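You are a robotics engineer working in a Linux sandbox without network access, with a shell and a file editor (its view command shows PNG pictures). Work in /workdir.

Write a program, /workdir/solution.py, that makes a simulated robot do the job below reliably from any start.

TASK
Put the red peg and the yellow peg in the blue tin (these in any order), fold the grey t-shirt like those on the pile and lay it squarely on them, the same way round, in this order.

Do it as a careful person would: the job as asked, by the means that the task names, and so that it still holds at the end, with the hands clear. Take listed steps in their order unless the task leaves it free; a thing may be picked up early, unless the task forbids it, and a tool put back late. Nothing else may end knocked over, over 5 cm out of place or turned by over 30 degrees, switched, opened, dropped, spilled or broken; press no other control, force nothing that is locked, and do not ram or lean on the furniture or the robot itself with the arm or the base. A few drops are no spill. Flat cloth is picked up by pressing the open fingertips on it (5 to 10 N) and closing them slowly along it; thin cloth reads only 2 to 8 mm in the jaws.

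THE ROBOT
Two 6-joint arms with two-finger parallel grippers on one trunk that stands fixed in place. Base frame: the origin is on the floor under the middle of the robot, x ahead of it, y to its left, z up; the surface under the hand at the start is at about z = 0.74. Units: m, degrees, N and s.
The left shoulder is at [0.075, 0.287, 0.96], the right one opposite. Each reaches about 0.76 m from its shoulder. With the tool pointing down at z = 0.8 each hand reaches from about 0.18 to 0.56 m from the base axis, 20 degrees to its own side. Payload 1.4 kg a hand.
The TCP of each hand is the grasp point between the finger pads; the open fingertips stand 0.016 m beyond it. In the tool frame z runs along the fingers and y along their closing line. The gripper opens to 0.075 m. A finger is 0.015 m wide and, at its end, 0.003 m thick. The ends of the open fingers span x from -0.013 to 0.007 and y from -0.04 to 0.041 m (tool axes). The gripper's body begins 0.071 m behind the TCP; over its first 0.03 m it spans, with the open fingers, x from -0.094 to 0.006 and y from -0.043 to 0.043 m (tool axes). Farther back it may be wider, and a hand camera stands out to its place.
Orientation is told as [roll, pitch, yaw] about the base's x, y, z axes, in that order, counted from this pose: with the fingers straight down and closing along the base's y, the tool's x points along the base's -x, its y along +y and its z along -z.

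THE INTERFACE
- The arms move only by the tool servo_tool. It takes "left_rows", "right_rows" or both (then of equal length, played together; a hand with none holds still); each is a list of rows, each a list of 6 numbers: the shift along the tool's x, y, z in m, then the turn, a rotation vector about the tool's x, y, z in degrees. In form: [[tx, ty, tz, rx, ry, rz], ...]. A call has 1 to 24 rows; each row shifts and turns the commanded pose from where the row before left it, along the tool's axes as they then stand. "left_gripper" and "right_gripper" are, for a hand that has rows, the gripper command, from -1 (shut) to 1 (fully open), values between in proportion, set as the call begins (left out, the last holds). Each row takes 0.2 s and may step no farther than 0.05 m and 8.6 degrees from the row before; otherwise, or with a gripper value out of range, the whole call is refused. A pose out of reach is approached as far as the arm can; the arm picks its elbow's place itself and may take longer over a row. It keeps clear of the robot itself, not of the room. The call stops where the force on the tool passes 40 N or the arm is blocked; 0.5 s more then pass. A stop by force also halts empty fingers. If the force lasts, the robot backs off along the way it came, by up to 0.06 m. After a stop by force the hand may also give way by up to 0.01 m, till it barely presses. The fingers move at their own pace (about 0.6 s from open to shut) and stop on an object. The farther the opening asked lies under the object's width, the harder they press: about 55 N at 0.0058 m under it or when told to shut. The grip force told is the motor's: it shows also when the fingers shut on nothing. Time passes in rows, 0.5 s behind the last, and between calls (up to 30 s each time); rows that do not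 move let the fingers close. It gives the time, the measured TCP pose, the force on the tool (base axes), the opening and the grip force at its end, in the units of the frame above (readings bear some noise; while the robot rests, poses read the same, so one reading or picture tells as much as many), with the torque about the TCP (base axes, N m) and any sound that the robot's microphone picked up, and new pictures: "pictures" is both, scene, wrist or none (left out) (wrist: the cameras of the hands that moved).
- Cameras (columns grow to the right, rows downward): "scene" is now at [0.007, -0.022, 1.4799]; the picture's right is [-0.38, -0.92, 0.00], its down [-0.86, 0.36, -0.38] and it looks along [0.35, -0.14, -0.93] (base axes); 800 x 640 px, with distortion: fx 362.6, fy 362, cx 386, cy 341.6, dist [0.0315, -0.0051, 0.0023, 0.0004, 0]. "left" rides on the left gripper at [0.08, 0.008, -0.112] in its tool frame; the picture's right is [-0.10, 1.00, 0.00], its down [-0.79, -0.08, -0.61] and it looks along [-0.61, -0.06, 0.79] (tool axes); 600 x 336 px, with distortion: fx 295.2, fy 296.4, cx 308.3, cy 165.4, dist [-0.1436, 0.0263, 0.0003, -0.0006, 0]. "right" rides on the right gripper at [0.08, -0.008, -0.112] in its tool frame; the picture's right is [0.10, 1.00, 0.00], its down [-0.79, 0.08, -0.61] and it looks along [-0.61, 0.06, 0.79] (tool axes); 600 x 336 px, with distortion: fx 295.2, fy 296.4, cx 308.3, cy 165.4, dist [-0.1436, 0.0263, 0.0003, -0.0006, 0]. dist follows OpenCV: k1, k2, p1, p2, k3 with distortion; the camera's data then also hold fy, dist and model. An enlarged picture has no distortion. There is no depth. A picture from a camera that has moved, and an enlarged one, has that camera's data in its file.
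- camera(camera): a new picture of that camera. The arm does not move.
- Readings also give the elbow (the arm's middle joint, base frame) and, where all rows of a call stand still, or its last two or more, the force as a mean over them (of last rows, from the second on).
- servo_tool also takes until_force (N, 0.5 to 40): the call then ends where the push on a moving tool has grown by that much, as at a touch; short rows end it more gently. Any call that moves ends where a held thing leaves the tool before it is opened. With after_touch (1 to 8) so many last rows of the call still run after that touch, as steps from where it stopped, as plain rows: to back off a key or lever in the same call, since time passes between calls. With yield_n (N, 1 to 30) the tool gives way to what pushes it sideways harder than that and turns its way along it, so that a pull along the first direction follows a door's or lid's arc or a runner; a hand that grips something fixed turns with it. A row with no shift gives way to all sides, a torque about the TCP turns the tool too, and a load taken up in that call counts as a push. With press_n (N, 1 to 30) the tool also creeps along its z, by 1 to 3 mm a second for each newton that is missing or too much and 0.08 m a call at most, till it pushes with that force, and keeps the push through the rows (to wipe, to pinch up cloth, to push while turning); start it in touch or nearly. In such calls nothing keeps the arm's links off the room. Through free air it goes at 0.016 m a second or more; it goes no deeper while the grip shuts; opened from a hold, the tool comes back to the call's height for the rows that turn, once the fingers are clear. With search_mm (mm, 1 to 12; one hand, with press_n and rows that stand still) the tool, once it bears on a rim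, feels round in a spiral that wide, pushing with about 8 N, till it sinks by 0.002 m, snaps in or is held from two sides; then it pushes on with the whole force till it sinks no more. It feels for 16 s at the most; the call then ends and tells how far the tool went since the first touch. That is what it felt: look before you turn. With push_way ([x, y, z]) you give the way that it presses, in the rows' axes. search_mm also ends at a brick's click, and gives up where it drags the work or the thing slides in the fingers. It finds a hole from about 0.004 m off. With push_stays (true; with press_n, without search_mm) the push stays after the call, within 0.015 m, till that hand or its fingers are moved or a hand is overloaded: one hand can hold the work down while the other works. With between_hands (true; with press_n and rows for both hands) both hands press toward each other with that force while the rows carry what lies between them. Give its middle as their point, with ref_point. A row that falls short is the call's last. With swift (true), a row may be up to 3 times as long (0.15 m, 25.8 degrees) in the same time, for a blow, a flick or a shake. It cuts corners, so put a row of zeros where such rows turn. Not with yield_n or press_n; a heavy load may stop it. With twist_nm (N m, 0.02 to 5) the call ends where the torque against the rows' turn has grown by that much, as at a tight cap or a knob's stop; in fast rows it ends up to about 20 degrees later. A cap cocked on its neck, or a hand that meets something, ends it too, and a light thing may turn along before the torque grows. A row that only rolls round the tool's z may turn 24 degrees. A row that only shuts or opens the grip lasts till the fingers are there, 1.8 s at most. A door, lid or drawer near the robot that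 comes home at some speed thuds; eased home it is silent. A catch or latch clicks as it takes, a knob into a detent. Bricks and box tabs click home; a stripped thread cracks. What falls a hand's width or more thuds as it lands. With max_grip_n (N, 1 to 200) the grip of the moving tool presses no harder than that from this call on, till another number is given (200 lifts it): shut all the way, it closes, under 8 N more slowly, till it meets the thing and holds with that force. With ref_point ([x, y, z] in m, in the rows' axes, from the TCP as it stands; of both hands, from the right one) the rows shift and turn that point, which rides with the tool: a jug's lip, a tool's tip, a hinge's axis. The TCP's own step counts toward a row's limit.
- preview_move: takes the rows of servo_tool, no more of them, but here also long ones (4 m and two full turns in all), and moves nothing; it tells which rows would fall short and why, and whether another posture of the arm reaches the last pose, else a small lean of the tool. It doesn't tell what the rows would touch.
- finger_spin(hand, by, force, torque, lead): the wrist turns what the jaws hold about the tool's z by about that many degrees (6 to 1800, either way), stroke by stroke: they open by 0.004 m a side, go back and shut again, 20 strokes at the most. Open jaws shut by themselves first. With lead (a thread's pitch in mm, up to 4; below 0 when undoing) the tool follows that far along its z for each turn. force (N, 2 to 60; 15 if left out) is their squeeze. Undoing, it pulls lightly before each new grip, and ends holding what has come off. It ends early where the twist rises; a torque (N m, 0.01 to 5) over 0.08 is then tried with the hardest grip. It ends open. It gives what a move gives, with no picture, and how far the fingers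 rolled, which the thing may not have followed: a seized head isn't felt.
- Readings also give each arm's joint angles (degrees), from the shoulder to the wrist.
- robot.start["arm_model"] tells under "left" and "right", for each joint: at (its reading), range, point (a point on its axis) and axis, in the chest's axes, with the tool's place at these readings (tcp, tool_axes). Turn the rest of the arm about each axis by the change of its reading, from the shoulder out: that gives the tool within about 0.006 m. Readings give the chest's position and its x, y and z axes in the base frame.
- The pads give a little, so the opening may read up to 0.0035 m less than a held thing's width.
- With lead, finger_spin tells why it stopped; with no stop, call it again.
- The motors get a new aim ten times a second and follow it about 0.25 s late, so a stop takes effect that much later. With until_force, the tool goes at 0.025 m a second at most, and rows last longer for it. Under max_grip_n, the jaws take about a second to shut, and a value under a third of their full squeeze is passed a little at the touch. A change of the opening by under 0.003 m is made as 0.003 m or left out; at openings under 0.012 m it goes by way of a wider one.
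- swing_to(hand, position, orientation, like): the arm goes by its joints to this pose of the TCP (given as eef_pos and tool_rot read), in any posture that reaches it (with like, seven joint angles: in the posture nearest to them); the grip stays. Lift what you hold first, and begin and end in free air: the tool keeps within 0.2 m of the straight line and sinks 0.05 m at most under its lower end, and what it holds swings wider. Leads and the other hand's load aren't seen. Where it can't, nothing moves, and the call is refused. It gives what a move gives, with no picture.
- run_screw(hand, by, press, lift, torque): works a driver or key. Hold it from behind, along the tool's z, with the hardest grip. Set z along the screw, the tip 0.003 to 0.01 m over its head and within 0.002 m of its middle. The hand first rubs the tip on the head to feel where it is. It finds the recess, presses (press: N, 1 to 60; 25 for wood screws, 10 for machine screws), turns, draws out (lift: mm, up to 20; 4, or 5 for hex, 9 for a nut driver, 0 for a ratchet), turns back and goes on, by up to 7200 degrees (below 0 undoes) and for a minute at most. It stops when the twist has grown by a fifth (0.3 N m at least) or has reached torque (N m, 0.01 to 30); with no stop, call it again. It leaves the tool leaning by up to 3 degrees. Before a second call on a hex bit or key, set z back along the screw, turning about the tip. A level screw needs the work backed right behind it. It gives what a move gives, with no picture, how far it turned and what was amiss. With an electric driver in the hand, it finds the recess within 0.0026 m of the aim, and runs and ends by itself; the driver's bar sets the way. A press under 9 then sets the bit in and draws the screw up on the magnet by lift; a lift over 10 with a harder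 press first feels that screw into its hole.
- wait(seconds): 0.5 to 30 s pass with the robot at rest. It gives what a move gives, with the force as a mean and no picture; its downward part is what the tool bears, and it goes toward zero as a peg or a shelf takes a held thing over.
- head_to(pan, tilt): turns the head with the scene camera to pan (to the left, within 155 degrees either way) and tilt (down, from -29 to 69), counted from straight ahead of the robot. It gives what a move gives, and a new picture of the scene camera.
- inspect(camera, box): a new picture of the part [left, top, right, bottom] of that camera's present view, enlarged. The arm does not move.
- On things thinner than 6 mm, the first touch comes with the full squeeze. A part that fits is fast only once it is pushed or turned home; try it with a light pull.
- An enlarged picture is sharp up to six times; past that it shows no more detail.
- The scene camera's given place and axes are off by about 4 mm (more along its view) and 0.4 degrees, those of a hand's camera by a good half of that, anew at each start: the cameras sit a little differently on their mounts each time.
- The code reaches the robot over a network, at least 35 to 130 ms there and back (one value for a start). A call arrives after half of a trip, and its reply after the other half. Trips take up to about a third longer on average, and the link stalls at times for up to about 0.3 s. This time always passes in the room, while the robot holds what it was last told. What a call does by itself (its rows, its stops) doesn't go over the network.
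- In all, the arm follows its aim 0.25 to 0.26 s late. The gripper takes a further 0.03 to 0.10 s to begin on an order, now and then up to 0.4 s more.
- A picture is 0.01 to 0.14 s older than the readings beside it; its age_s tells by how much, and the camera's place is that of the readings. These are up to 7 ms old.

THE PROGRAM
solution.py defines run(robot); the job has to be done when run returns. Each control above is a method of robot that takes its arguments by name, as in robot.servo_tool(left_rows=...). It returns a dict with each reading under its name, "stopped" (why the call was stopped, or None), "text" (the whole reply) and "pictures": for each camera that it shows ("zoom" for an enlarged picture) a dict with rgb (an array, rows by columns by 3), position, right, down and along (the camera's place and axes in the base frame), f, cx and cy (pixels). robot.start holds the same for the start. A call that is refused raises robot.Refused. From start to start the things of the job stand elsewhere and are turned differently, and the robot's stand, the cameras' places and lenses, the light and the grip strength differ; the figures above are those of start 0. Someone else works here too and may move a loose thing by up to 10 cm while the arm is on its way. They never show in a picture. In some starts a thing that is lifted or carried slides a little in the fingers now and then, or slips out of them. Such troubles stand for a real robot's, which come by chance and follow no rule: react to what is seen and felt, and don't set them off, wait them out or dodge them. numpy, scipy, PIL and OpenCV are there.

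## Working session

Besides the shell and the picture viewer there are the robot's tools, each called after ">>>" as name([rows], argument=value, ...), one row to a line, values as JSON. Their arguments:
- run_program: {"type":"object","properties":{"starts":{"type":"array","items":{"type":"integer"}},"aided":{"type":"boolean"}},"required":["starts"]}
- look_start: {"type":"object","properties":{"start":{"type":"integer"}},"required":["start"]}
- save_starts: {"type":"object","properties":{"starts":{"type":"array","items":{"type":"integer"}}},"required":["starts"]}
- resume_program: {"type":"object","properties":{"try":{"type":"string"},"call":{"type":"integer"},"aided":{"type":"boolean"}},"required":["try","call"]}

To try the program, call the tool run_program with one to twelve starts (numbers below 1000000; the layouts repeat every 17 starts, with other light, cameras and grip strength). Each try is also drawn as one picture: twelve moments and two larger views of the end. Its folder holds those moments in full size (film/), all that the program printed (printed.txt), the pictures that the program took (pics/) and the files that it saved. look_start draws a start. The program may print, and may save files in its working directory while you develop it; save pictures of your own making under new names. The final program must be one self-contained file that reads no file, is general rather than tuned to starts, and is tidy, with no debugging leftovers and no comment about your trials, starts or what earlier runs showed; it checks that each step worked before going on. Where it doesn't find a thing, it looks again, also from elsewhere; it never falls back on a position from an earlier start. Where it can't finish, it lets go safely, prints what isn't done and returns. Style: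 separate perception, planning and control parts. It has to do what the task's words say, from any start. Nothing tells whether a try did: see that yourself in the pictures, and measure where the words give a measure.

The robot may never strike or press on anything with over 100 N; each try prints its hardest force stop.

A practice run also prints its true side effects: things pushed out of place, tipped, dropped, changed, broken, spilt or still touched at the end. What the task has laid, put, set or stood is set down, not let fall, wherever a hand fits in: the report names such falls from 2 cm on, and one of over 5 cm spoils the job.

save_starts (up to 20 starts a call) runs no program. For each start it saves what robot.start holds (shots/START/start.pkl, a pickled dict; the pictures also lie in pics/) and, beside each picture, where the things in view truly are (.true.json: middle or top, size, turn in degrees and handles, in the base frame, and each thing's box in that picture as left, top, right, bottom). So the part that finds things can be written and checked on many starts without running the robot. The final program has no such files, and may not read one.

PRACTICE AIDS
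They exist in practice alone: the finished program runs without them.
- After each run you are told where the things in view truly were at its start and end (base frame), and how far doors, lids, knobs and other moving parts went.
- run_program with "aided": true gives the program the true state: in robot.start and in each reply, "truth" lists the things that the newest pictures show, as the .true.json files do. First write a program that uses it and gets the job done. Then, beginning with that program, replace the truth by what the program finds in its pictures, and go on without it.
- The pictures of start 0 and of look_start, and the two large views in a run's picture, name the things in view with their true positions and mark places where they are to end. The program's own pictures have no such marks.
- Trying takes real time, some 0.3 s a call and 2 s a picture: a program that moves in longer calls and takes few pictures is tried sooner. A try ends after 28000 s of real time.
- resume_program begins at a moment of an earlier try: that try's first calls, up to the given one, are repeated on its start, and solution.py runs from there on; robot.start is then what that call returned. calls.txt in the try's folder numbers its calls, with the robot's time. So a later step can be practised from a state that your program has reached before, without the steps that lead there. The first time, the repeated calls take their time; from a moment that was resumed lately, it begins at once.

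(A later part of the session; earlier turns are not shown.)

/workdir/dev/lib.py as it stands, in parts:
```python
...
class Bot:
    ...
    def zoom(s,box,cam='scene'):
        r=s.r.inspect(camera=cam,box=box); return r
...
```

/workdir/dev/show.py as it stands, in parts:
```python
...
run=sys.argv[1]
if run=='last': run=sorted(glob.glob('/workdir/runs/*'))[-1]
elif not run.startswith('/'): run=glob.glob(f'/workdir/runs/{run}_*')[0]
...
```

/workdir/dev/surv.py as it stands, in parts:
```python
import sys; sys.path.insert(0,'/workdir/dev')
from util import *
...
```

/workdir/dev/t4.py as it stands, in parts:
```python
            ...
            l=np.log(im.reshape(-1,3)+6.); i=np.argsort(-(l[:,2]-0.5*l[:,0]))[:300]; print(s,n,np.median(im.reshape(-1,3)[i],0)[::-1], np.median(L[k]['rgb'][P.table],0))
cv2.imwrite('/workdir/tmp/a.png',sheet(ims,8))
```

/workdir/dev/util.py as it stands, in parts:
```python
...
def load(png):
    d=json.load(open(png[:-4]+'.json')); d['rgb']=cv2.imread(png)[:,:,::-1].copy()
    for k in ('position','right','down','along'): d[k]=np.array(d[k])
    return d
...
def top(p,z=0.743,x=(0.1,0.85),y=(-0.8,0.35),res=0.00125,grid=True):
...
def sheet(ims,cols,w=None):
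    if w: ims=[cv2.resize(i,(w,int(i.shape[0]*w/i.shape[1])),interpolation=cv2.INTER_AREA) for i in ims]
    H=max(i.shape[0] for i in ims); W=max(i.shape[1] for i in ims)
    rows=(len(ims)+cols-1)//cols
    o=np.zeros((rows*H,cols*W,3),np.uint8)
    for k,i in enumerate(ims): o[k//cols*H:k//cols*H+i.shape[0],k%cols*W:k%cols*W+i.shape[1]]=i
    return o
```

```bash
cd /workdir; sed -n '/== 2/,$p' runs/027_start0/log.txt | cut -c1-230
```

```text
== 2 fold the shirt's left side in; after call 45; tin=Box([0.6259 0.1629],-11.1,[0.104 0.094]) shirt=None bundle=None pile=None
 46    0.0 camer pic:scene 
   > find_flat_shirt: (Frame([ 0.1847 -0.186 ],-0.2), Outline(area 0.2084))
 47    0.0 inspe pic:zoom 
   > find_flat_shirt: (Frame([ 0.1844 -0.1867],-0.1), Outline(area 0.1990))
   > plan_work_place: Frame([ 0.23 -0.03],0.0)
 48   72.5 servo l24 [0.545 0.092 0.866] [-17.  20.  -1.] F[-3.  2. -1.] w40.0 g0 r24 [ 0.239 -0.04   0.857] [ -3. -23.  -1.] F[-0. -0.  0.] w40.0 g0 
 49   73.6 servo l3 [0.542 0.07  0.793] [-19.  19.  -1.] F[-1.  0.  1.] w40.0 g0 r3 [ 0.21  -0.018  0.782] [  0. -25.  -2.] F[-2. -1.  0.] w40.0 g0 
 50    0.0 camer pic:left 
   > hand_error: [-0.0034 -0.0039 -0.0013]
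 51    0.0 camer pic:right 
   > hand_error: None
 52   75.1 servo l3 [0.561 0.075 0.753] [-18.  21.  -0.] F[-3.  1. -0.] w40.0 g0 
 53   76.5 servo l4 [0.56  0.077 0.74 ] [-18.  20.   0.] F[-0.  0. 12.] w40.0 g0 P 
 54   77.5 servo l2 [0.56  0.077 0.741] [-18.  20.   0.] F[ 0. -0. 10.] w40.0 g0 P 
 55   79.5 servo l1 [0.563 0.076 0.741] [-18.  21.  -0.] F[ 1. -1. 12.] w11.9 g0 P 
 56   85.0 servo l1 [0.564 0.075 0.741] [-18.  21.  -0.] F[-5.  1.  8.] w3.6 g10 
 57   86.2 servo r3 [ 0.216 -0.015  0.755] [  0. -25.   0.] F[-1.  0.  1.] w40.0 g0 
 58   87.7 servo r4 [ 0.209 -0.013  0.739] [ -1. -27.   0.] F[ 0. -3.  8.] w39.9 g0 P 
 59   88.7 servo r2 [ 0.209 -0.013  0.739] [ -1. -27.   0.] F[ 0. -3.  7.] w39.9 g0 P 
 60   90.6 servo r1 [ 0.207 -0.013  0.738] [ -1. -28.   0.] F[2. 1. 8.] w12.1 g1 P 
 61   96.2 servo r1 [ 0.207 -0.012  0.738] [ -1. -28.   1.] F[ 1. -0.  7.] w4.4 g12 
 62  101.9 servo l24 [0.599 0.016 0.845] [-23.  33.   0.] F[-6.  2. -0.] w3.6 g10 r24 [0.263 0.05  0.772] [ 5. -3. 38.] F[ 0.  1. -2.] w4.2 g10 
 63  103.9 servo l7 [ 0.599 -0.05   0.761] [-29.  39.   1.] F[-1.  1.  2.] w3.5 g10 r7 [0.266 0.027 0.746] [ 5. -7. 44.] F[-1. -2.  2.] w4.3 g11 
 64  104.7 servo l1 [ 0.604 -0.056  0.767] [-30.  40.  -0.] F[-5.  2.  0.] w3.5 g9 r1 [0.264 0.027 0.748] [ 5. -8. 45.] F[ 1.  1. -1.] w4.2 g11 
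 65  106.1 servo l1 [ 0.604 -0.056  0.767] [-30.  40.  -0.] F[ 1. -0. -0.] w27.5 g0 r1 [0.262 0.03  0.753] [ 6. -8. 46.] F[0. 1. 0.] w28.1 g0 
 66  107.6 servo l4 [ 0.6   -0.077  0.834] [-31.  41.  -0.] F[-1.  1. -1.] w27.5 g0 r4 [0.262 0.01  0.818] [ 5. -9. 46.] F[-1. -0. -2.] w28.2 g0 
== 3 fold its right side in; after call 66; tin=Box([0.6259 0.1629],-11.1,[0.104 0.094]) shirt=Frame([ 0.23 -0.03],0.0) bundle=None pile=None
 67  113.0 servo l24 [0.271 0.417 0.987] [19. 11.  1.] F[1. 1. 1.] w27.5 g0 r24 [ 0.103 -0.572  0.959] [-84.   9.   3.] F[ 0. -1. -0.] w28.2 g0 
 68  114.0 servo l2 [0.247 0.419 0.991] [21. 10.  1.] F[2. 1. 1.] w27.5 g0 r2 [ 0.073 -0.574  0.964] [-88.  10.   1.] F[-1. -2.  0.] w28.2 g0 
 69    0.0 inspe pic:zoom 
      T ('peg tin', [0.628, 0.171, 0.744], -102.0, None) ('grey t-shirt', [[0.213, -0.204, 0.742], [0.245, 0.029, 0.769], [0.606, -0.07, 0.761], [0.597, -0.316, 0.742]], [0.698, -0.043, 0.742], 0.77) ('folded grey t-shirt', [0.317
   > find_half_folded_shirt: (Frame([ 0.2199 -0.0307],-3.3), Outline(area 0.1418), [0.0803 0.1183])
 70  119.9 servo l24 [ 0.246 -0.196  0.865] [-69.  17.  -1.] F[-2.  5. -2.] w39.5 g0 r24 [ 0.565 -0.32   0.854] [13. 21.  0.] F[1. 1. 1.] w40.1 g0 
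      ! left hand out of reach, approached as far as the arm can: row 24 (row 24: the arm would meet the other arm; short by 0.019 m and 2.0 degrees)
      ! right hand out of reach, approached as far as the arm can: row 24 (row 24: the arm would meet the other arm; short by 0.012 m and 2.0 degrees)
 71  120.9 servo l2 [ 0.241 -0.188  0.794] [-69.  15.  -1.] F[-0.  1.  1.] w39.5 g0 r2 [ 0.556 -0.319  0.785] [13. 20.  0.] F[0. 0. 1.] w40.1 g0 
 72    0.0 camer pic:right 
   > hand_error: [-0.0056 -0.0069 -0.001 ]
 73    0.0 camer pic:left 
   > hand_error: [ 0.0006  0.0002 -0.0026]
 74  122.4 servo r3 [ 0.585 -0.307  0.753] [15. 23. -0.] F[-4. -0.  1.] w40.1 g0 
 75  123.8 servo r4 [ 0.58  -0.307  0.74 ] [15. 22.  0.] F[-5. -0. 11.] w40.1 g0 P 
 76  124.8 servo r2 [ 0.58  -0.307  0.74 ] [15. 22.  0.] F[-3.  0. 11.] w40.1 g0 P 
 77  126.2 servo r1 [ 0.584 -0.303  0.741] [15. 23.  1.] F[-4. -0.  7.] w12.4 g0 P 
 78  131.9 servo r1 [ 0.584 -0.302  0.741] [15. 24.  1.] F[ 0. -0.  9.] w3.7 g6 
 79  133.1 servo l3 [ 0.241 -0.204  0.757] [-70.  16.  -0.] F[0. 3. 1.] w39.5 g0 
 80  134.5 servo l4 [ 0.24  -0.205  0.749] [-70.  16.   0.] F[-1.  6. 12.] w39.4 g0 P 
 81  135.5 servo l2 [ 0.24  -0.205  0.749] [-70.  16.   0.] F[-1.  7.  8.] w39.5 g0 P 
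 82  137.4 servo l1 [ 0.24  -0.208  0.749] [-70.  16.   0.] F[ 1. -2. 10.] w12.4 g0 P 
 83  138.6 servo l1 [ 0.24  -0.209  0.749] [-70.  17.   0.] F[-1.  0.  8.] w1.8 g55 
 84  144.1 servo l23 [ 0.246 -0.123  0.754] [-11.  -0. -31.] F[-1.  2.  5.] w1.8 g55 r23 [ 0.592 -0.016  0.758] [30. 37. -1.] F[-1. -2.  1.] w2.3 g55 
 85  144.9 servo l1 [ 0.244 -0.125  0.754] [-10.  -1. -31.] F[ 1. -1.  3.] w1.8 g55 r1 [ 0.596 -0.011  0.76 ] [30. 40. -0.] F[ 2.  1. -1.] w2.3 g56 
 86  146.3 servo l1 [ 0.244 -0.13   0.758] [ -9.  -2. -33.] F[-1.  0.  2.] w27.6 g0 r1 [ 0.597 -0.009  0.761] [30. 40. -0.] F[ 1.  1. -1.] w28.3 g0 
 87  147.7 servo l4 [ 0.244 -0.109  0.819] [ -9.  -2. -31.] F[-0. -0. -2.] w27.8 g0 r4 [0.602 0.017 0.832] [31. 42. -0.] F[ 1.  1. -2.] w28.3 g0 
== 4 fold its hem up; after call 87; tin=Box([0.6259 0.1629],-11.1,[0.104 0.094]) shirt=Frame([ 0.2199 -0.0307],-3.3) bundle=Box([ 0.4575 -0.0525],-3.3,[0.477 0.215]) pile=None
 88  153.2 servo l24 [0.326 0.353 0.963] [15.  8. -6.] F[ 1. -0.  0.] w27.8 g0 r24 [ 0.209 -0.606  0.953] [-63.  17.  -1.] F[ 1. -1. -1.] w28.3 g0 
 89  155.0 servo l6 [0.251 0.421 0.994] [20. 11.  0.] F[ 0. -0. -1.] w27.8 g0 r6 [ 0.06  -0.57   0.976] [-89.  11.  -1.] F[ 1. -1.  1.] w28.3 g0 
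 90    0.0 inspe pic:zoom 
      T ('peg tin', [0.628, 0.171, 0.744], -102.0, None) ('grey t-shirt', [[0.238, -0.134, 0.759], [0.24, 0.014, 0.77], [0.596, -0.083, 0.758], [0.596, -0.014, 0.765]], [0.689, -0.071, 0.742], 0.77) ('folded grey t-shirt', [0.317,
   > find_bundle: (Box([ 0.4503 -0.0608],-0.0,[0.4694 0.2013]), Outline(area 0.0948))
 91  160.8 servo l24 [0.234 0.031 0.852] [-94.  31.   6.] F[-0.  1.  1.] w44.8 g0 r24 [ 0.237 -0.148  0.858] [91. 31. -6.] F[ 1.  0. -0.] w45.3 g0 
 92  162.0 servo l3 [0.214 0.019 0.785] [-99.  31.   5.] F[-0. -0.  0.] w44.8 g0 r3 [ 0.217 -0.132  0.789] [99. 32. -5.] F[-1.  0.  1.] w45.3 g0 
 93    0.0 camer pic:left 
   > hand_error: [-0.0014 -0.0012 -0.0009]
 94    0.0 camer pic:right 
   > hand_error: [-0.0068 -0.0063 -0.0064]
 95  163.5 servo l3 [0.229 0.005 0.762] [-101.   34.    8.] F[-1. -0.  2.] w44.8 g0 
 96  164.3 servo l4 [0.226 0.01  0.753] [-100.   33.    7.] F[-0.  0.  1.] w44.8 g0 P 
      ! left hand out of reach, approached as far as the arm can: row 1 (row 1: the arm would meet the robot's body; short by 0.002 m and 0.0 degrees)
 97  165.2 servo l2 [0.226 0.009 0.753] [-100.   34.    8.] F[-0.  0.  1.] w44.8 g0 P 
      ! left hand out of reach, approached as far as the arm can: row 1 (row 1: the arm would meet the robot's body; short by 0.0 m and 0.0 degrees)
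 98  166.2 servo l1 [0.226 0.009 0.753] [-100.   34.    7.] F[ 1. -1.  1.] w11.8 g0 P 
 99  167.2 servo l1 [0.226 0.008 0.753] [-100.   34.    7.] F[-2.  0.  1.] w0.0 g42 
100  168.2 servo l2 [0.231 0.008 0.77 ] [-100.   33.    8.] F[ 0. -1. -2.] w45.2 g0 
101  169.6 servo l4 [0.229 0.013 0.751] [-100.   32.    6.] F[-0.  0.  1.] w45.2 g0 P 
102  170.6 servo l2 [0.228 0.013 0.744] [-100.   32.    6.] F[-0.  2.  4.] w45.2 g0 P 
103  171.6 servo l2 [0.227 0.013 0.744] [-100.   33.    6.] F[-2.  6. 16.] w45.2 g0 P 
104  172.8 servo l1 [0.228 0.009 0.745] [-100.   34.    7.] F[0. 0. 4.] w10.9 g2 P 
105  178.4 servo l1 [0.231 0.008 0.745] [-100.   34.    7.] F[-0.  1.  6.] w4.8 g16 
106  179.7 servo r3 [ 0.229 -0.125  0.766] [100.  33.  -7.] F[0. 0. 2.] w45.3 g0 
107  181.1 servo r4 [ 0.231 -0.125  0.747] [100.  33.  -7.] F[-0.  0.  1.] w45.3 g0 P 
108  182.1 servo r2 [ 0.229 -0.125  0.742] [100.  33.  -6.] F[-1. -9. 26.] w45.3 g0 P 
109  183.1 servo r2 [ 0.232 -0.122  0.75 ] [101.  34.  -8.] F[ 0.  1. -3.] w45.3 g0 P 
110  184.5 servo r1 [ 0.234 -0.116  0.743] [101.  36.  -8.] F[-1. -3. 14.] w9.5 g1 P 
111  190.1 servo r1 [ 0.236 -0.115  0.743] [102.  36.  -9.] F[-1. -2. 10.] w4.7 g10 
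112  193.4 servo l13 [0.228 0.005 1.009] [-86.  25.   1.] F[-1.  2. -1.] w4.6 g16 r13 [ 0.233 -0.119  1.014] [86. 24. -1.] F[-2. -1. -2.] w4.6 g10 
113    0.0 inspe pic:zoom 
      T ('peg tin', [0.628, 0.171, 0.744], -102.0, None) ('grey t-shirt', [[0.227, -0.124, 1.024], [0.229, -0.044, 1.008], [0.425, -0.079, 0.757], [0.418, -0.01, 0.765]], [0.518, -0.064, 0.742], 1.038)
   > find_neck: 0.06568422176404559
114  197.9 servo l18 [0.497 0.023 0.773] [-65.  25.  -1.] F[-1.  0.  1.] w4.7 g16 r18 [ 0.499 -0.137  0.775] [65. 25.  1.] F[ 1. -1.  1.] w4.5 g10 
115  198.8 servo l1 [0.505 0.014 0.774] [-65.  27.   0.] F[-3.  2.  0.] w4.7 g16 r1 [ 0.512 -0.127  0.781] [65. 27. -0.] F[-3. -1.  1.] w4.5 g9 
116  200.2 servo l1 [0.508 0.013 0.774] [-65.  27.   0.] F[-2.  1.  1.] w27.7 g0 r1 [ 0.513 -0.127  0.78 ] [65. 27. -1.] F[-0.  0.  0.] w27.5 g0 
117  201.6 servo l4 [0.532 0.01  0.839] [-64.  28.   1.] F[ 1. -1. -1.] w27.7 g0 r4 [ 0.537 -0.123  0.844] [65. 28. -1.] F[ 0.  0. -2.] w27.5 g0 
== 5 turn it round; after call 117; tin=Box([0.6259 0.1629],-11.1,[0.104 0.094]) shirt=Frame([ 0.2199 -0.0307],-3.3) bundle=Box([ 0.412  -0.0608],-0.0,[0.244 0.215]) pile=None
118  207.0 servo l24 [0.27  0.42  0.985] [15. 11.  0.] F[1. 0. 1.] w27.7 g0 r24 [ 0.091 -0.581  0.973] [-81.  12.  -1.] F[-0. -2.  1.] w27.5 g0 
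119  208.0 servo l2 [0.252 0.423 0.992] [19. 10.  0.] F[2. 1. 1.] w27.7 g0 r2 [ 0.068 -0.573  0.979] [-87.  11.  -1.] F[ 1. -1.  1.] w27.5 g0 
120    0.0 inspe pic:zoom 
      T ('peg tin', [0.628, 0.171, 0.744], -102.0, None) ('grey t-shirt', [[0.541, -0.158, 0.761], [0.535, -0.019, 0.745], [0.425, -0.08, 0.756], [0.424, -0.008, 0.756]], [0.517, -0.064, 0.742], 0.782) ('folded grey t-shirt', [0.3
   > find_bundle: (Box([ 0.4138 -0.0606],-2.3,[0.2377 0.2113]), Outline(area 0.0508))
121  214.0 servo r24 [ 0.417 -0.063  0.856] [-64.  -0.  -0.] F[-4. -1. -0.] w75.0 g0 
122  215.0 servo r2 [ 0.412 -0.063  0.789] [-64.  -0.  -1.] F[-0. -1. -0.] w75.0 g0 
123  216.6 servo r5 [ 0.417 -0.057  0.75 ] [-64.  -0.   0.] F[-0. -1.  1.] w75.0 g0 P 
124  217.6 servo r2 [ 0.417 -0.057  0.747] [-64.  -0.   0.] F[ 1. -0.  8.] w75.0 g0 P 
125  218.6 servo r2 [ 0.417 -0.057  0.747] [-64.  -1.   1.] F[ 3. -1.  8.] w75.0 g0 P 
126  224.0 servo r24 [ 0.409 -0.077  0.747] [50. -3.  1.] F[-1.  0.  9.] w74.8 g0 P 
127  227.8 servo r16 [ 0.424 -0.081  0.749] [128.  -3.   0.] F[ 2. -1.  8.] w74.8 g0 P 
128  229.0 servo r3 [ 0.427 -0.072  0.801] [130.  -1.  -1.] F[ 1.  0. -1.] w75.0 g0 
129  234.4 servo r24 [ 0.268 -0.549  0.936] [-18.   6.  -1.] F[ 1. -1.  0.] w75.0 g0 
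130  237.2 servo r11 [ 0.076 -0.577  0.974] [-87.  10.  -1.] F[-1. -3.  2.] w75.0 g0 
131    0.0 inspe pic:zoom 
      T ('peg tin', [0.628, 0.171, 0.744], -102.0, None) ('grey t-shirt', [[0.311, 0.025, 0.757], [0.307, -0.103, 0.745], [0.418, -0.062, 0.753], [0.412, -0.134, 0.761]], [0.326, -0.063, 0.742], 0.782) ('folded grey t-shirt', [0.3
   > find_bundle: (Box([ 0.4216 -0.0989],169.3,[0.2419 0.2114]), Outline(area 0.0513))
== 6 turn it face up; after call 131; tin=Box([0.6259 0.1629],-11.1,[0.104 0.094]) shirt=Frame([ 0.2199 -0.0307],-3.3) bundle=Box([ 0.4216 -0.0989],169.3,[0.2419 0.2114]) pile=None
132    0.0 inspe pic:zoom 
   > find_bundle: (Box([ 0.4215 -0.0989],169.3,[0.242  0.2114]), Outline(area 0.0513))
133  243.1 servo l23 [ 0.542 -0.026  0.798] [-49.  26.  -7.] F[-2.  0.  0.] w54.7 g0 r23 [ 0.51  -0.215  0.794] [33. 15.  7.] F[ 0. -0.  0.] w55.0 g0 
134    0.0 camer pic:left 
   > hand_error: [-0.001  -0.0013  0.0006]
135    0.0 camer pic:right 
   > hand_error: [ 0.0002 -0.0026 -0.0037]
136  244.6 servo l3 [ 0.547 -0.028  0.762] [-51.  27.  -7.] F[-1. -1.  2.] w54.7 g0 
137  246.0 servo l4 [ 0.544 -0.03   0.745] [-51.  28.  -8.] F[-0.  2.  6.] w54.7 g0 P 
138  247.0 servo l2 [ 0.544 -0.031  0.745] [-51.  28.  -8.] F[-0.  0.  8.] w54.7 g1 P 
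139  248.0 servo l1 [ 0.542 -0.036  0.745] [-50.  28.  -9.] F[-7.  3.  8.] w30.0 g1 P 
140  249.2 servo l1 [ 0.544 -0.039  0.747] [-51.  29.  -9.] F[-2.  0.  8.] w11.6 g4 P 
141  254.8 servo l1 [ 0.544 -0.039  0.746] [-51.  29.  -9.] F[ 0. -0.  9.] w6.2 g28 
142  256.1 servo r3 [ 0.513 -0.213  0.764] [34. 15.  7.] F[ 0. -0.  1.] w55.0 g0 
143  257.4 servo r4 [ 0.511 -0.209  0.745] [35. 15.  7.] F[-1. -1.  2.] w55.0 g0 P 
144  258.5 servo r2 [ 0.51  -0.209  0.742] [35. 15.  7.] F[-6. -2.  9.] w54.9 g0 P 
145  259.9 servo r1 [ 0.511 -0.207  0.742] [35. 15.  8.] F[-1. -1.  6.] w30.0 g1 P 
146  261.1 servo r1 [ 0.507 -0.203  0.743] [34. 15.  9.] F[-4. -0.  9.] w10.4 g2 P 
147  266.7 servo r1 [ 0.507 -0.202  0.743] [34. 15.  9.] F[-1.  1.  8.] w4.1 g17 
   > find_table_edge: 0.167
148  270.2 servo l14 [ 0.573 -0.017  1.026] [-44.  47.   4.] F[ 4. -3.  1.] w5.0 g55 r14 [ 0.577 -0.177  1.037] [40. 36. -8.] F[-2. -1. -1.] w3.9 g15 
149  275.9 servo l24 [ 0.273 -0.02   0.761] [-43.  19.   0.] F[ 2. -2. -0.] w5.0 g55 r24 [ 0.259 -0.175  0.763] [42. 18.  2.] F[ 2.  0. -0.] w3.9 g15 
150  276.7 servo l1 [ 0.27  -0.018  0.761] [-42.  19.  -0.] F[ 2. -2. -0.] w5.0 g55 r1 [ 0.263 -0.177  0.762] [42. 18.  1.] F[-1.  1. -0.] w3.9 g15 
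151  277.7 servo l1 [ 0.269 -0.018  0.761] [-42.  19.  -0.] F[ 1. -2.  0.] w28.1 g0 r1 [ 0.264 -0.179  0.761] [41. 18.  0.] F[1. 1. 0.] w27.8 g0 
152  278.5 servo l4 [ 0.267 -0.016  0.76 ] [-42.  19.  -0.] F[ 2. -2. -1.] w28.1 g0 r4 [ 0.264 -0.179  0.761] [41. 18.  0.] F[ 1.  0. -1.] w27.8 g0 
      ! left hand out of reach, approached as far as the arm can: row 1 (row 1: the arm would meet the robot's body; short by 0.017 m and 0.0 degrees)
      ! right hand out of reach, approached as far as the arm can: row 1 (row 1: the arm would meet the robot's body; short by 0.019 m and 0.0 degrees)
SETBACK the left hand did not get where it was sent
== end; after call 152; tin=Box([0.6259 0.1629],-11.1,[0.104 0.094]) shirt=Frame([ 0.2199 -0.0307],-3.3) bundle=Box([ 0.371  -0.0989],0.0,[0.242  0.2114]) pile=None
153  284.0 servo l24 [0.285 0.391 0.972] [13. 12.  1.] F[-1. -1. -2.] w28.1 g0 r24 [ 0.136 -0.555  0.951] [-71.  12.   1.] F[-1.  2. -0.] w27.8 g0 
154  285.5 servo l4 [0.247 0.421 0.989] [21. 10.  1.] F[ 0. -0. -2.] w28.1 g0 r4 [ 0.069 -0.57   0.964] [-88.  11.   1.] F[ 0.  2. -1.] w27.8 g0 
155    0.0 inspe pic:zoom 
      T ('peg tin', [0.628, 0.171, 0.744], -102.0, None) ('grey t-shirt', [[0.413, 0.073, 0.741], [0.453, -0.191, 0.749], [0.401, -0.066, 0.745], [0.365, -0.106, 0.744]], [0.451, -0.039, 0.742], 0.787) ('folded grey t-shirt', [0.3
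```

View /workdir/runs/027_start0/film.png

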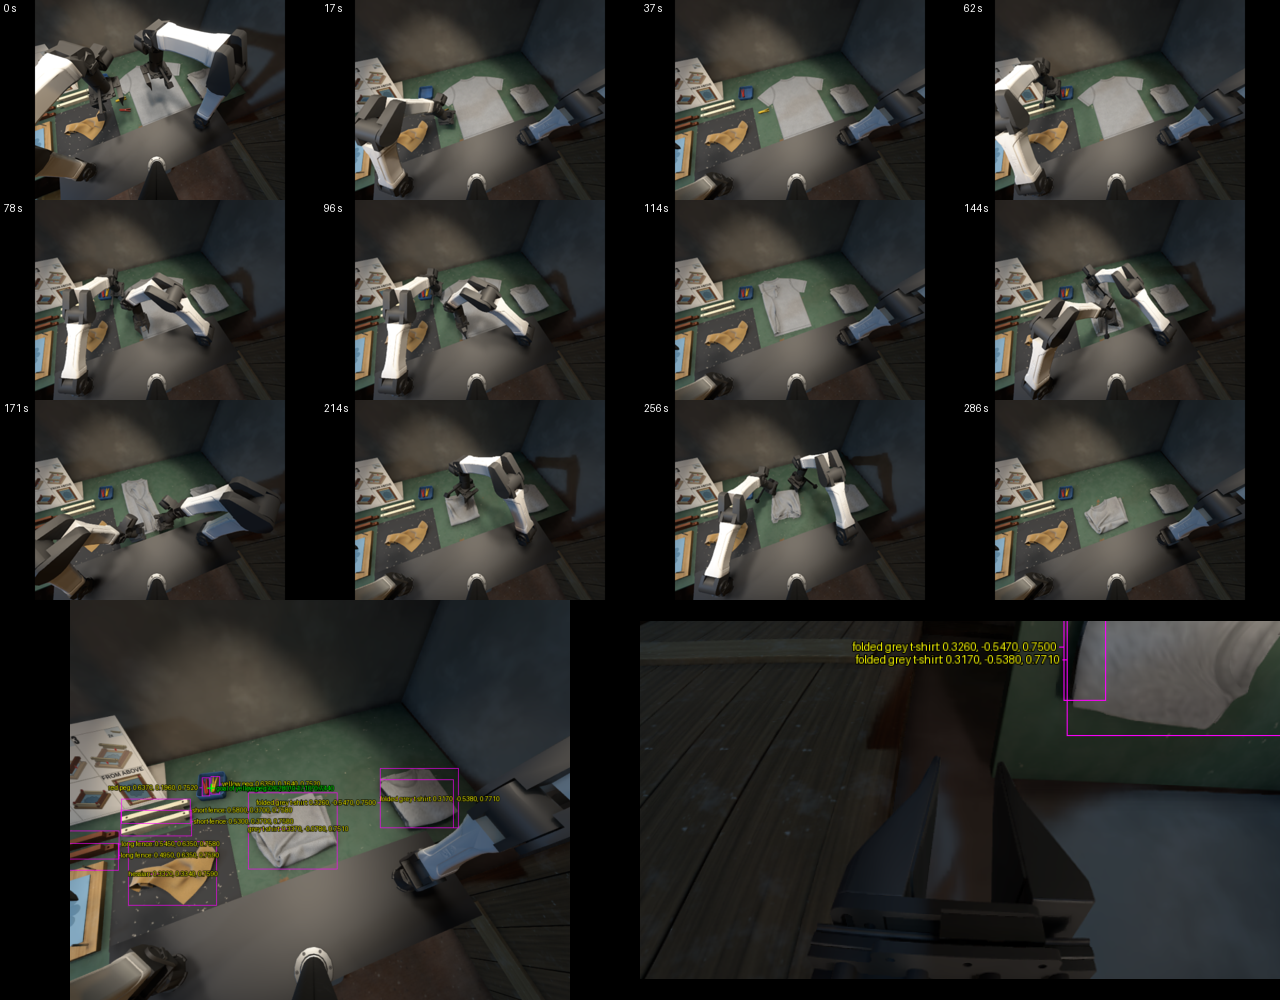

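```bash
cd /workdir && python dev/topv.py 027_start0 0.748 0.15 0.8 -0.4 0.2 7 4 2>&1 | tail -1; cat > dev/topv.py <<'EOF'
import sys; sys.path.insert(0,'/workdir/dev')
from util import *
# usage: topv.py runpattern z x0 x1 y0 y1 [n last zooms | a:b slice] [cols] [res]
pat=sys.argv[1]
runs=[sorted(glob.glob('/workdir/runs/*'))[-1]] if pat=='last' else sorted(glob.glob(f'/workdir/runs/{pat}*'))
z,x0,x1,y0,y1=map(float,sys.argv[2:7]); n=sys.argv[7] if len(sys.argv)>7 else '1'
sl=slice(*[int(a) if a else None for a in n.split(':')]) if ':' in n else slice(-int(n),None)
res=float(sys.argv[9]) if len(sys.argv)>9 else 0.001
ims=[]
for run in runs:
  for f in sorted(glob.glob(run+'/pics/*zoom.png'))[sl]:
    i=top(load(f),z,(x0,x1),(y0,y1),res=res)
    i=np.uint8(np.clip(i*(235./np.percentile(i,99.3)),0,255))
    cv2.putText(i,run.split('start')[-1]+' '+f.split('/')[-1][:-9],(5,32),0,0.6,(0,255,255),1); ims.append(i)
cv2.imwrite('/workdir/tmp/a.png',sheet(ims,int(sys.argv[8]) if len(sys.argv)>8 else min(len(ims),2)))
EOF
python dev/topv.py 027_start0 0.748 0.15 0.8 -0.4 0.2 7 4 0.0013; for s in 3 7 8; do sed -n '/== 2/,$p' runs/027_start$s/log.txt | cut -c1-230 | grep -v " P $" | sed -n '3,100p' | grep -v "^ *[0-9]* *0.0 camer"; done
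```

```text
IndexError: list index out of range
   > find_flat_shirt: (Frame([ 0.1979 -0.0825],0.2), Outline(area 0.2082))
 47    0.0 inspe pic:zoom 
   > find_flat_shirt: (Frame([ 0.1974 -0.0835],0.3), Outline(area 0.1974))
   > plan_work_place: Frame([0.23 0.  ],0.0)
 48   68.9 servo l24 [0.525 0.242 0.877] [-13.  18.  -0.] F[-4.  1. -1.] w39.5 g0 r24 [ 0.346 -0.039  0.869] [-13. -19.  -0.] F[-4. -1.  0.] w40.0 g0 
 49   70.9 servo l7 [0.554 0.176 0.788] [-19.  19.  -1.] F[-0. -1.  1.] w39.5 g0 r7 [0.223 0.082 0.782] [  1. -25.  -1.] F[-2. -3.  0.] w40.0 g0 
   > hand_error: [ 0.      0.0052 -0.0007]
   > hand_error: [ 0.0023 -0.0017 -0.    ]
 52   72.3 servo l3 [0.571 0.174 0.753] [-18.  21.   0.] F[-4.  1.  1.] w39.5 g0 
 56   81.1 servo l1 [0.569 0.171 0.744] [-17.  21.  -1.] F[-3. -0.  5.] w3.1 g9 
 57   82.3 servo r3 [0.223 0.092 0.752] [  0. -25.  -0.] F[1. 1. 0.] w40.0 g0 
 61   91.7 servo r1 [0.217 0.096 0.742] [ -1. -28.   1.] F[2. 3. 8.] w3.9 g16 
 62   97.4 servo l24 [ 0.595 -0.015  0.803] [-27.  35.   1.] F[-4.  2.  0.] w3.1 g8 r24 [0.264 0.062 0.76 ] [ 5. -3. 41.] F[1. 0. 1.] w3.9 g15 
 63   98.7 servo l3 [ 0.6   -0.03   0.765] [-30.  39.   1.] F[-0. -1.  1.] w3.1 g9 r3 [0.265 0.061 0.75 ] [ 5. -7. 45.] F[-1. -1.  4.] w3.9 g14 
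 64   99.5 servo l1 [ 0.597 -0.033  0.763] [-30.  39.   0.] F[ 4. -3. -0.] w3.1 g8 r1 [0.261 0.06  0.751] [ 5. -8. 45.] F[1. 1. 0.] w3.9 g14 
 65  100.5 servo l1 [ 0.598 -0.035  0.764] [-30.  40.   0.] F[ 4. -2. -1.] w28.1 g0 r1 [0.26  0.063 0.757] [ 6. -8. 47.] F[ 0. -1.  4.] w27.6 g0 
 66  101.8 servo l4 [ 0.601 -0.061  0.834] [-31.  42.  -0.] F[ 0.  0. -2.] w28.1 g0 r4 [0.258 0.041 0.817] [ 5. -9. 45.] F[-0. -0. -2.] w27.8 g0 
== 3 fold its right side in; after call 66; tin=Box([0.6745 0.2914],-4.6,[0.104 0.094]) shirt=Frame([0.23 0.  ],0.0) bundle=None pile=None
 67  107.2 servo l24 [0.291 0.415 0.988] [17. 13.  1.] F[ 1. -0.  0.] w28.1 g0 r24 [ 0.133 -0.569  0.965] [-81.  10.   4.] F[ 1. -3. -0.] w27.8 g0 
 68  108.4 servo l3 [0.247 0.418 1.   ] [21. 10.  1.] F[2. 0. 1.] w28.1 g0 r3 [ 0.07  -0.57   0.974] [-89.  11.   1.] F[-0. -2. -1.] w27.8 g0 
 69    0.0 inspe pic:zoom 
      T ('peg tin', [0.667, 0.287, 0.744], -95.0, None) ('grey t-shirt', [[0.199, -0.183, 0.742], [0.227, 0.048, 0.767], [0.596, -0.018, 0.761], [0.58, -0.295, 0.742]], [0.685, -0.024, 0.742], 0.77) ('folded grey t-shirt', [0.34, 
   > find_half_folded_shirt: (Frame([ 0.2131 -0.007 ],-3.0), Outline(area 0.1475), [0.0821 0.1288])
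 70  113.7 servo l24 [ 0.232 -0.175  0.859] [-45.   9.  -1.] F[-1.  2. -1.] w40.0 g0 r24 [ 0.561 -0.285  0.852] [14. 21.  0.] F[-4.  0.  0.] w39.8 g0 
      ! left hand out of reach, approached as far as the arm can: row 22 (row 22: the arm would meet the other arm; short by 0.007 m and 1.0 degrees)
SETBACK the right hand did not get where it was sent
== end; after call 70; tin=Box([0.6745 0.2914],-4.6,[0.104 0.094]) shirt=Frame([ 0.2131 -0.007 ],-3.0) bundle=None pile=None
 71  118.9 servo l23 [0.243 0.424 1.   ] [21. 11.  2.] F[2. 0. 2.] w40.0 g0 r23 [ 0.078 -0.575  0.962] [-87.  10.   1.] F[ 1. -2.  1.] w39.8 g0 
 72    0.0 inspe pic:zoom 
   > find_flat_shirt: (Frame([ 0.1852 -0.2265],-0.2), Outline(area 0.2014))
 48    0.0 inspe pic:zoom 
   > find_flat_shirt: (Frame([ 0.1847 -0.2268],-0.2), Outline(area 0.2012))
   > plan_work_place: Frame([ 0.23 -0.12],0.0)
 49   71.4 servo l24 [0.541 0.059 0.861] [-17.  20.  -1.] F[-4.  3. -1.] w40.0 g0 r24 [ 0.233 -0.082  0.851] [ -3. -23.  -1.] F[-0. -0.  1.] w40.0 g0 
 50   72.6 servo l3 [0.542 0.034 0.788] [-19.  18.  -0.] F[-0.  0. -0.] w40.0 g0 r3 [ 0.209 -0.061  0.778] [  0. -26.  -1.] F[ 0.  1. -0.] w40.0 g0 
   > hand_error: [-0.0033 -0.0021 -0.0022]
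   > hand_error: None
 53   74.1 servo l3 [0.563 0.034 0.755] [-18.  21.  -1.] F[-5.  3.  1.] w40.0 g0 
 57   78.8 servo l1 [0.564 0.029 0.741] [-18.  21.  -1.] F[-4.  2.  5.] w2.1 g54 
 58   79.8 servo r2 [ 0.216 -0.056  0.752] [  0. -25.  -0.] F[-0.  0.  1.] w40.0 g0 
 62   89.8 servo r1 [ 0.208 -0.053  0.738] [ -1. -28.   0.] F[3. 0. 7.] w3.3 g14 
 63   95.5 servo l24 [ 0.598 -0.11   0.808] [-26.  47.   0.] F[ 0. -0.  1.] w2.1 g54 r24 [ 0.266 -0.053  0.762] [ 4. -3. 41.] F[-0.  1.  0.] w3.0 g12 
 64   96.9 servo l4 [ 0.599 -0.137  0.758] [-30.  52.   2.] F[-4.  3.  2.] w1.9 g54 r4 [ 0.266 -0.058  0.75 ] [ 5. -7. 47.] F[-1. -1.  5.] w3.3 g15 
 65   97.8 servo l1 [ 0.606 -0.151  0.769] [-30.  55.  -0.] F[-4.  4.  1.] w1.9 g54 r1 [ 0.263 -0.061  0.75 ] [ 5. -8. 46.] F[0. 1. 2.] w3.4 g14 
 66   98.8 servo l1 [ 0.605 -0.152  0.769] [-30.  55.   0.] F[-2.  2.  1.] w28.1 g0 r1 [ 0.261 -0.056  0.757] [ 6. -9. 48.] F[4. 1. 8.] w27.8 g0 
 67  100.2 servo l4 [ 0.597 -0.168  0.834] [-32.  56.   0.] F[ 1. -1. -1.] w28.1 g0 r4 [ 0.261 -0.079  0.811] [ 6. -7. 44.] F[ 1.  0. -1.] w28.3 g0 
== 3 fold its right side in; after call 67; tin=Box([0.6873 0.0777],-23.2,[0.104 0.094]) shirt=Frame([ 0.23 -0.12],0.0) bundle=None pile=None
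 68  105.6 servo l24 [0.285 0.416 0.987] [18. 13.  0.] F[ 1. -0.  1.] w28.1 g0 r24 [ 0.111 -0.566  0.968] [-83.  10.   3.] F[-0.  1. -2.] w28.3 g0 
 69  106.7 servo l2 [0.248 0.42  0.996] [21. 10.  0.] F[1. 1. 0.] w28.1 g0 r2 [ 0.07  -0.57   0.977] [-89.  11.  -0.] F[-1. -1. -1.] w28.3 g0 
 70    0.0 inspe pic:zoom 
      T ('peg tin', [0.688, 0.079, 0.744], -115.0, None) ('grey t-shirt', [[0.207, -0.313, 0.742], [0.237, -0.083, 0.769], [0.607, -0.163, 0.757], [0.591, -0.421, 0.742]], [0.691, -0.148, 0.742], 0.771) ('folded grey t-shirt', [0.
   > find_half_folded_shirt: (Frame([ 0.2138 -0.1295],-2.6), Outline(area 0.1449), [0.0882 0.1311])
 71  112.5 servo l24 [ 0.312 -0.231  0.873] [-71.  32.  -0.] F[-2.  5. -1.] w40.0 g0 r24 [ 0.526 -0.458  0.867] [ 5. 20. -0.] F[-2.  1. -0.] w40.4 g0 
 72  113.7 servo l5 [ 0.253 -0.28   0.866] [-77.  34.  -0.] F[-2.  6. -1.] w40.0 g0 r5 [ 0.564 -0.412  0.857] [13. 22. -0.] F[-3.  1. -0.] w40.4 g0 
      ! left hand out of reach, approached as far as the arm can: row 3 (row 3: the arm would meet the other arm; short by 0.031 m and 3.0 degrees)
      ! right hand out of reach, approached as far as the arm can: row 3 (row 3: the arm would meet the other arm; short by 0.01 m and 1.0 degrees)
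SETBACK the right hand did not get where it was sent
== end; after call 72; tin=Box([0.6873 0.0777],-23.2,[0.104 0.094]) shirt=Frame([ 0.2138 -0.1295],-2.6) bundle=None pile=None
 73  119.1 servo l24 [0.316 0.395 0.972] [ 8. 13.  0.] F[-0.  0.  0.] w40.0 g0 r24 [ 0.124 -0.605  0.949] [-74.  11.  -1.] F[ 0. -2.  1.] w40.4 g0 
 74  120.3 servo l3 [0.249 0.422 0.99 ] [21. 10.  0.] F[0. 0. 1.] w40.0 g0 r3 [ 0.072 -0.58   0.964] [-87.  10.  -0.] F[-1. -2.  1.] w40.4 g0 
 75    0.0 inspe pic:zoom 
   > find_flat_shirt: (Frame([ 0.2834 -0.1222],-0.2), Outline(area 0.1900))
 46    0.0 inspe pic:zoom 
   > find_flat_shirt: (Frame([ 0.2833 -0.1227],-0.2), Outline(area 0.1901))
   > plan_work_place: Frame([0.2633 0.    ],0.0)
 47   66.9 servo l24 [0.631 0.174 0.866] [-16.  29.  -0.] F[-5.  1. -1.] w40.1 g0 r24 [ 0.33  -0.028  0.86 ] [ -5. -18.  -0.] F[-1.  0. -0.] w40.1 g0 
 48   68.3 servo l4 [0.644 0.141 0.786] [-18.  28.  -0.] F[-3. -0.  1.] w40.1 g0 r4 [0.312 0.049 0.785] [  1. -20.   0.] F[-2. -2. -1.] w40.1 g0 
   > hand_error: [-0.0042  0.0048 -0.0064]
   > hand_error: [ 0.006  -0.0046 -0.0012]
 51   69.6 servo l3 [0.666 0.132 0.759] [-18.  31.  -0.] F[-4.  0.  1.] w40.1 g0 
 55   74.0 servo l1 [0.664 0.129 0.747] [-18.  32.  -0.] F[-4.  1.  4.] w1.7 g59 
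 56   75.4 servo r3 [0.306 0.055 0.753] [  0. -21.  -0.] F[-3. -3.  0.] w40.1 g0 
 60   84.2 servo r1 [0.298 0.051 0.739] [ -1. -24.  -1.] F[4. 1. 8.] w4.2 g9 
 61   89.8 servo l24 [ 0.63  -0.     0.812] [-25.  37.   0.] F[-3.  2.  0.] w1.7 g59 r24 [0.294 0.076 0.76 ] [ 5. -3. 42.] F[-1.  1.  2.] w3.8 g8 
 62   91.2 servo l4 [ 0.63  -0.029  0.763] [-28.  39.   0.] F[ 0. -0.  1.] w1.7 g59 r4 [0.293 0.072 0.751] [ 6. -4. 48.] F[-0. -1.  8.] w4.2 g9 
 63   92.0 servo l1 [ 0.636 -0.034  0.764] [-30.  41.   0.] F[ 1. -1. -2.] w1.7 g59 r1 [0.29  0.067 0.751] [ 5. -4. 47.] F[2. 2. 4.] w4.2 g10 
 64   93.0 servo l1 [ 0.637 -0.036  0.766] [-31.  42.   0.] F[ 5. -2. -1.] w27.7 g0 r1 [0.29  0.071 0.759] [ 6. -4. 48.] F[1. 1. 8.] w27.6 g0 
 65   94.4 servo l4 [ 0.63  -0.052  0.833] [-32.  43.   0.] F[ 0. -0. -1.] w27.7 g0 r4 [0.287 0.042 0.808] [ 4. -4. 43.] F[-0.  1. -2.] w28.1 g0 
== 3 fold its right side in; after call 65; tin=Box([0.7952 0.1592],32.3,[0.104 0.094]) shirt=Frame([0.2633 0.    ],0.0) bundle=None pile=None
 66   99.8 servo l24 [0.317 0.415 0.974] [15. 14.  0.] F[1. 0. 1.] w27.7 g0 r24 [ 0.162 -0.57   0.956] [-77.   9.   6.] F[ 1. -1. -1.] w28.1 g0 
 67  101.2 servo l4 [0.249 0.419 0.993] [21. 10. -0.] F[2. 0. 1.] w27.7 g0 r4 [ 0.074 -0.569  0.97 ] [-88.  11.   1.] F[-0. -2. -0.] w28.1 g0 
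 68    0.0 inspe pic:zoom 
      T ('peg tin', [0.796, 0.154, 0.744], -57.0, None) ('grey t-shirt', [[0.259, -0.193, 0.742], [0.283, 0.042, 0.764], [0.646, -0.032, 0.763], [0.641, -0.304, 0.742]], [0.745, -0.032, 0.742], 0.773) ('folded grey t-shirt', [0.41
   > find_half_folded_shirt: (Frame([ 0.2654 -0.0061],-2.9), Outline(area 0.1478), [0.0981 0.1303])
 69  106.5 servo l24 [ 0.315 -0.137  0.864] [-41.  19.  -1.] F[ 3. -3.  0.] w39.7 g0 r24 [ 0.597 -0.34   0.861] [ 8. 21.  0.] F[ 4. -1.  0.] w40.3 g0 stopped in row 23 (left hand): the arm was blocked (arm near the other arm); the
SETBACK a move was stopped (stopped in row 23 (left hand): the arm was blocked (arm near the other arm); the commanded pose is now the measured one)
== end; after call 69; tin=Box([0.7952 0.1592],32.3,[0.104 0.094]) shirt=Frame([ 0.2654 -0.0061],-2.9) bundle=None pile=None
 70  111.5 servo l22 [0.259 0.422 0.983] [20. 11. -1.] F[1. 1. 2.] w39.7 g0 r22 [ 0.07  -0.569  0.957] [-88.  10.   1.] F[0. 0. 1.] w40.3 g0 
 71    0.0 inspe pic:zoom 
```

View /workdir/tmp/a.png

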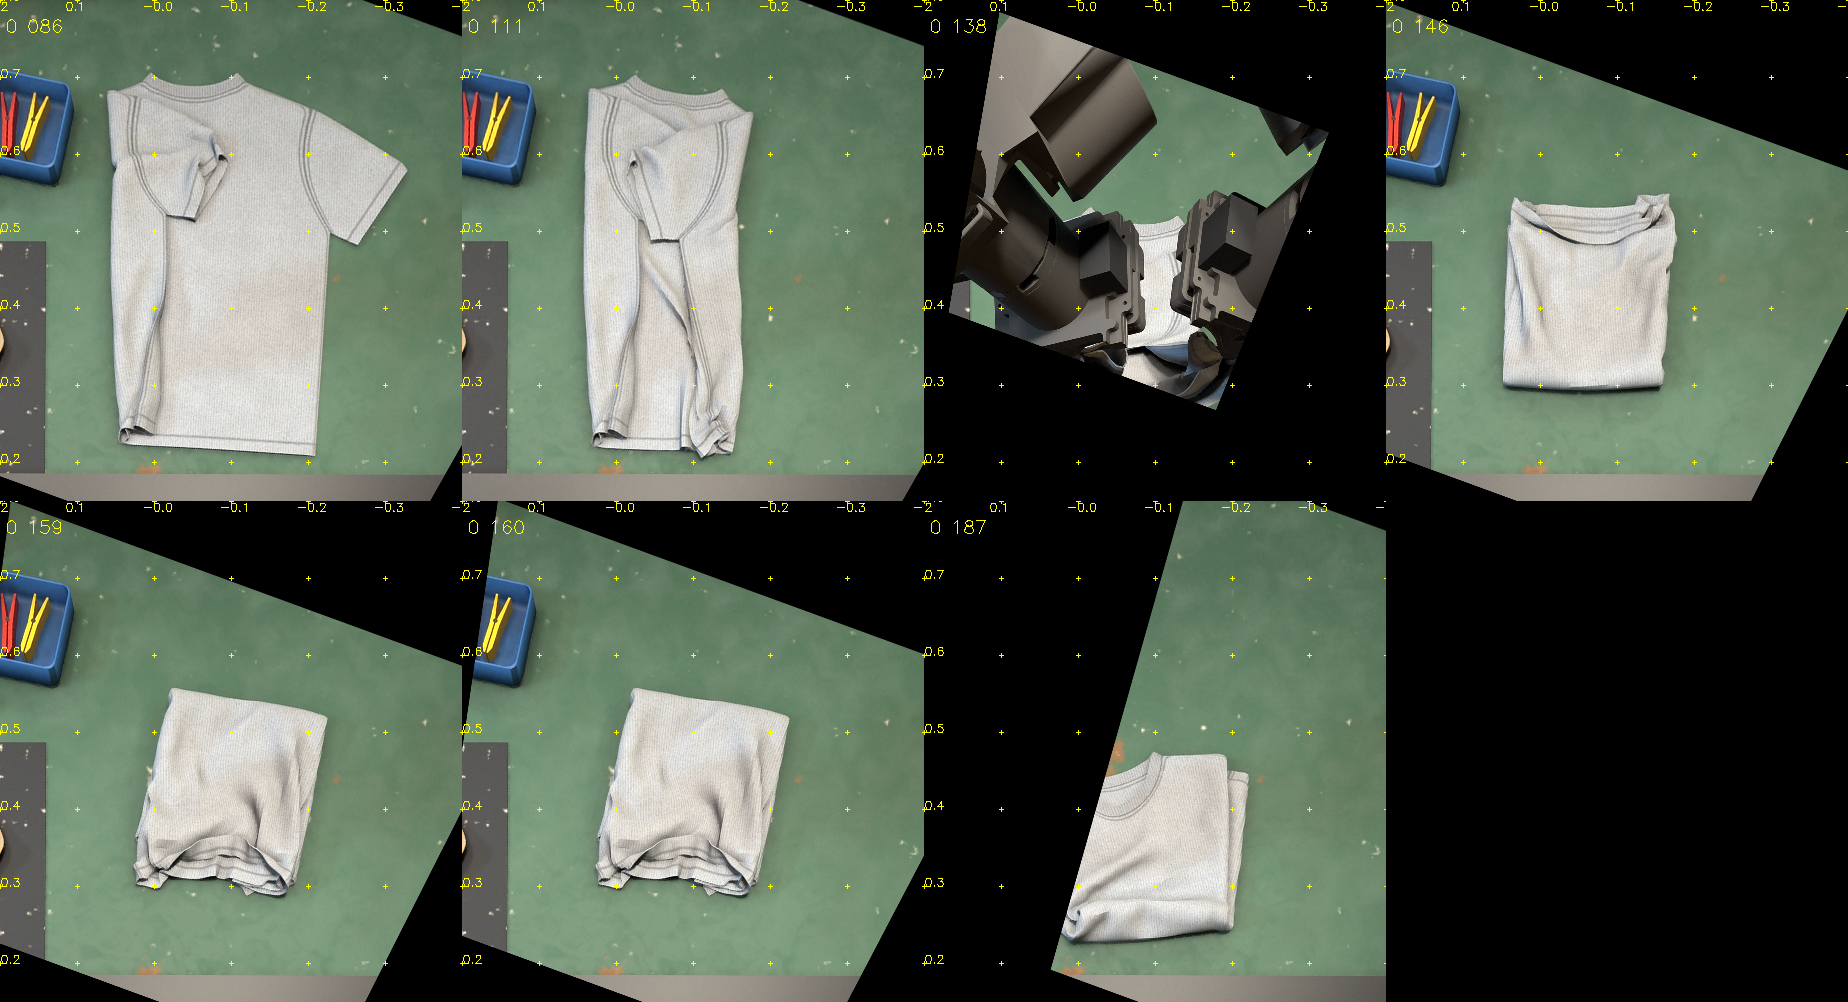

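```bash
cd /workdir && ls runs/027_start0/film runs/027_start0/ | head -40; python - <<'EOF'
import sys; sys.path.insert(0,'dev')
from util import *
fs=sorted(glob.glob('runs/027_start0/film/*'))
print(fs[-4:])
i=cv2.imread([f for f in fs if f.endswith(('png','jpg'))][-1]); print(i.shape)
EOF
```

```text
runs/027_start0/:
calls.txt
film
film.png
log.txt
pics
printed.txt
solution.py

runs/027_start0/film:
00_0s.png
01_17s.png
02_37s.png
03_62s.png
04_78s.png
05_96s.png
06_114s.png
07_144s.png
08_171s.png
09_214s.png
10_256s.png
11_286s.png
['runs/027_start0/film/08_171s.png', 'runs/027_start0/film/09_214s.png', 'runs/027_start0/film/10_256s.png', 'runs/027_start0/film/11_286s.png']
(400, 640, 3)
```

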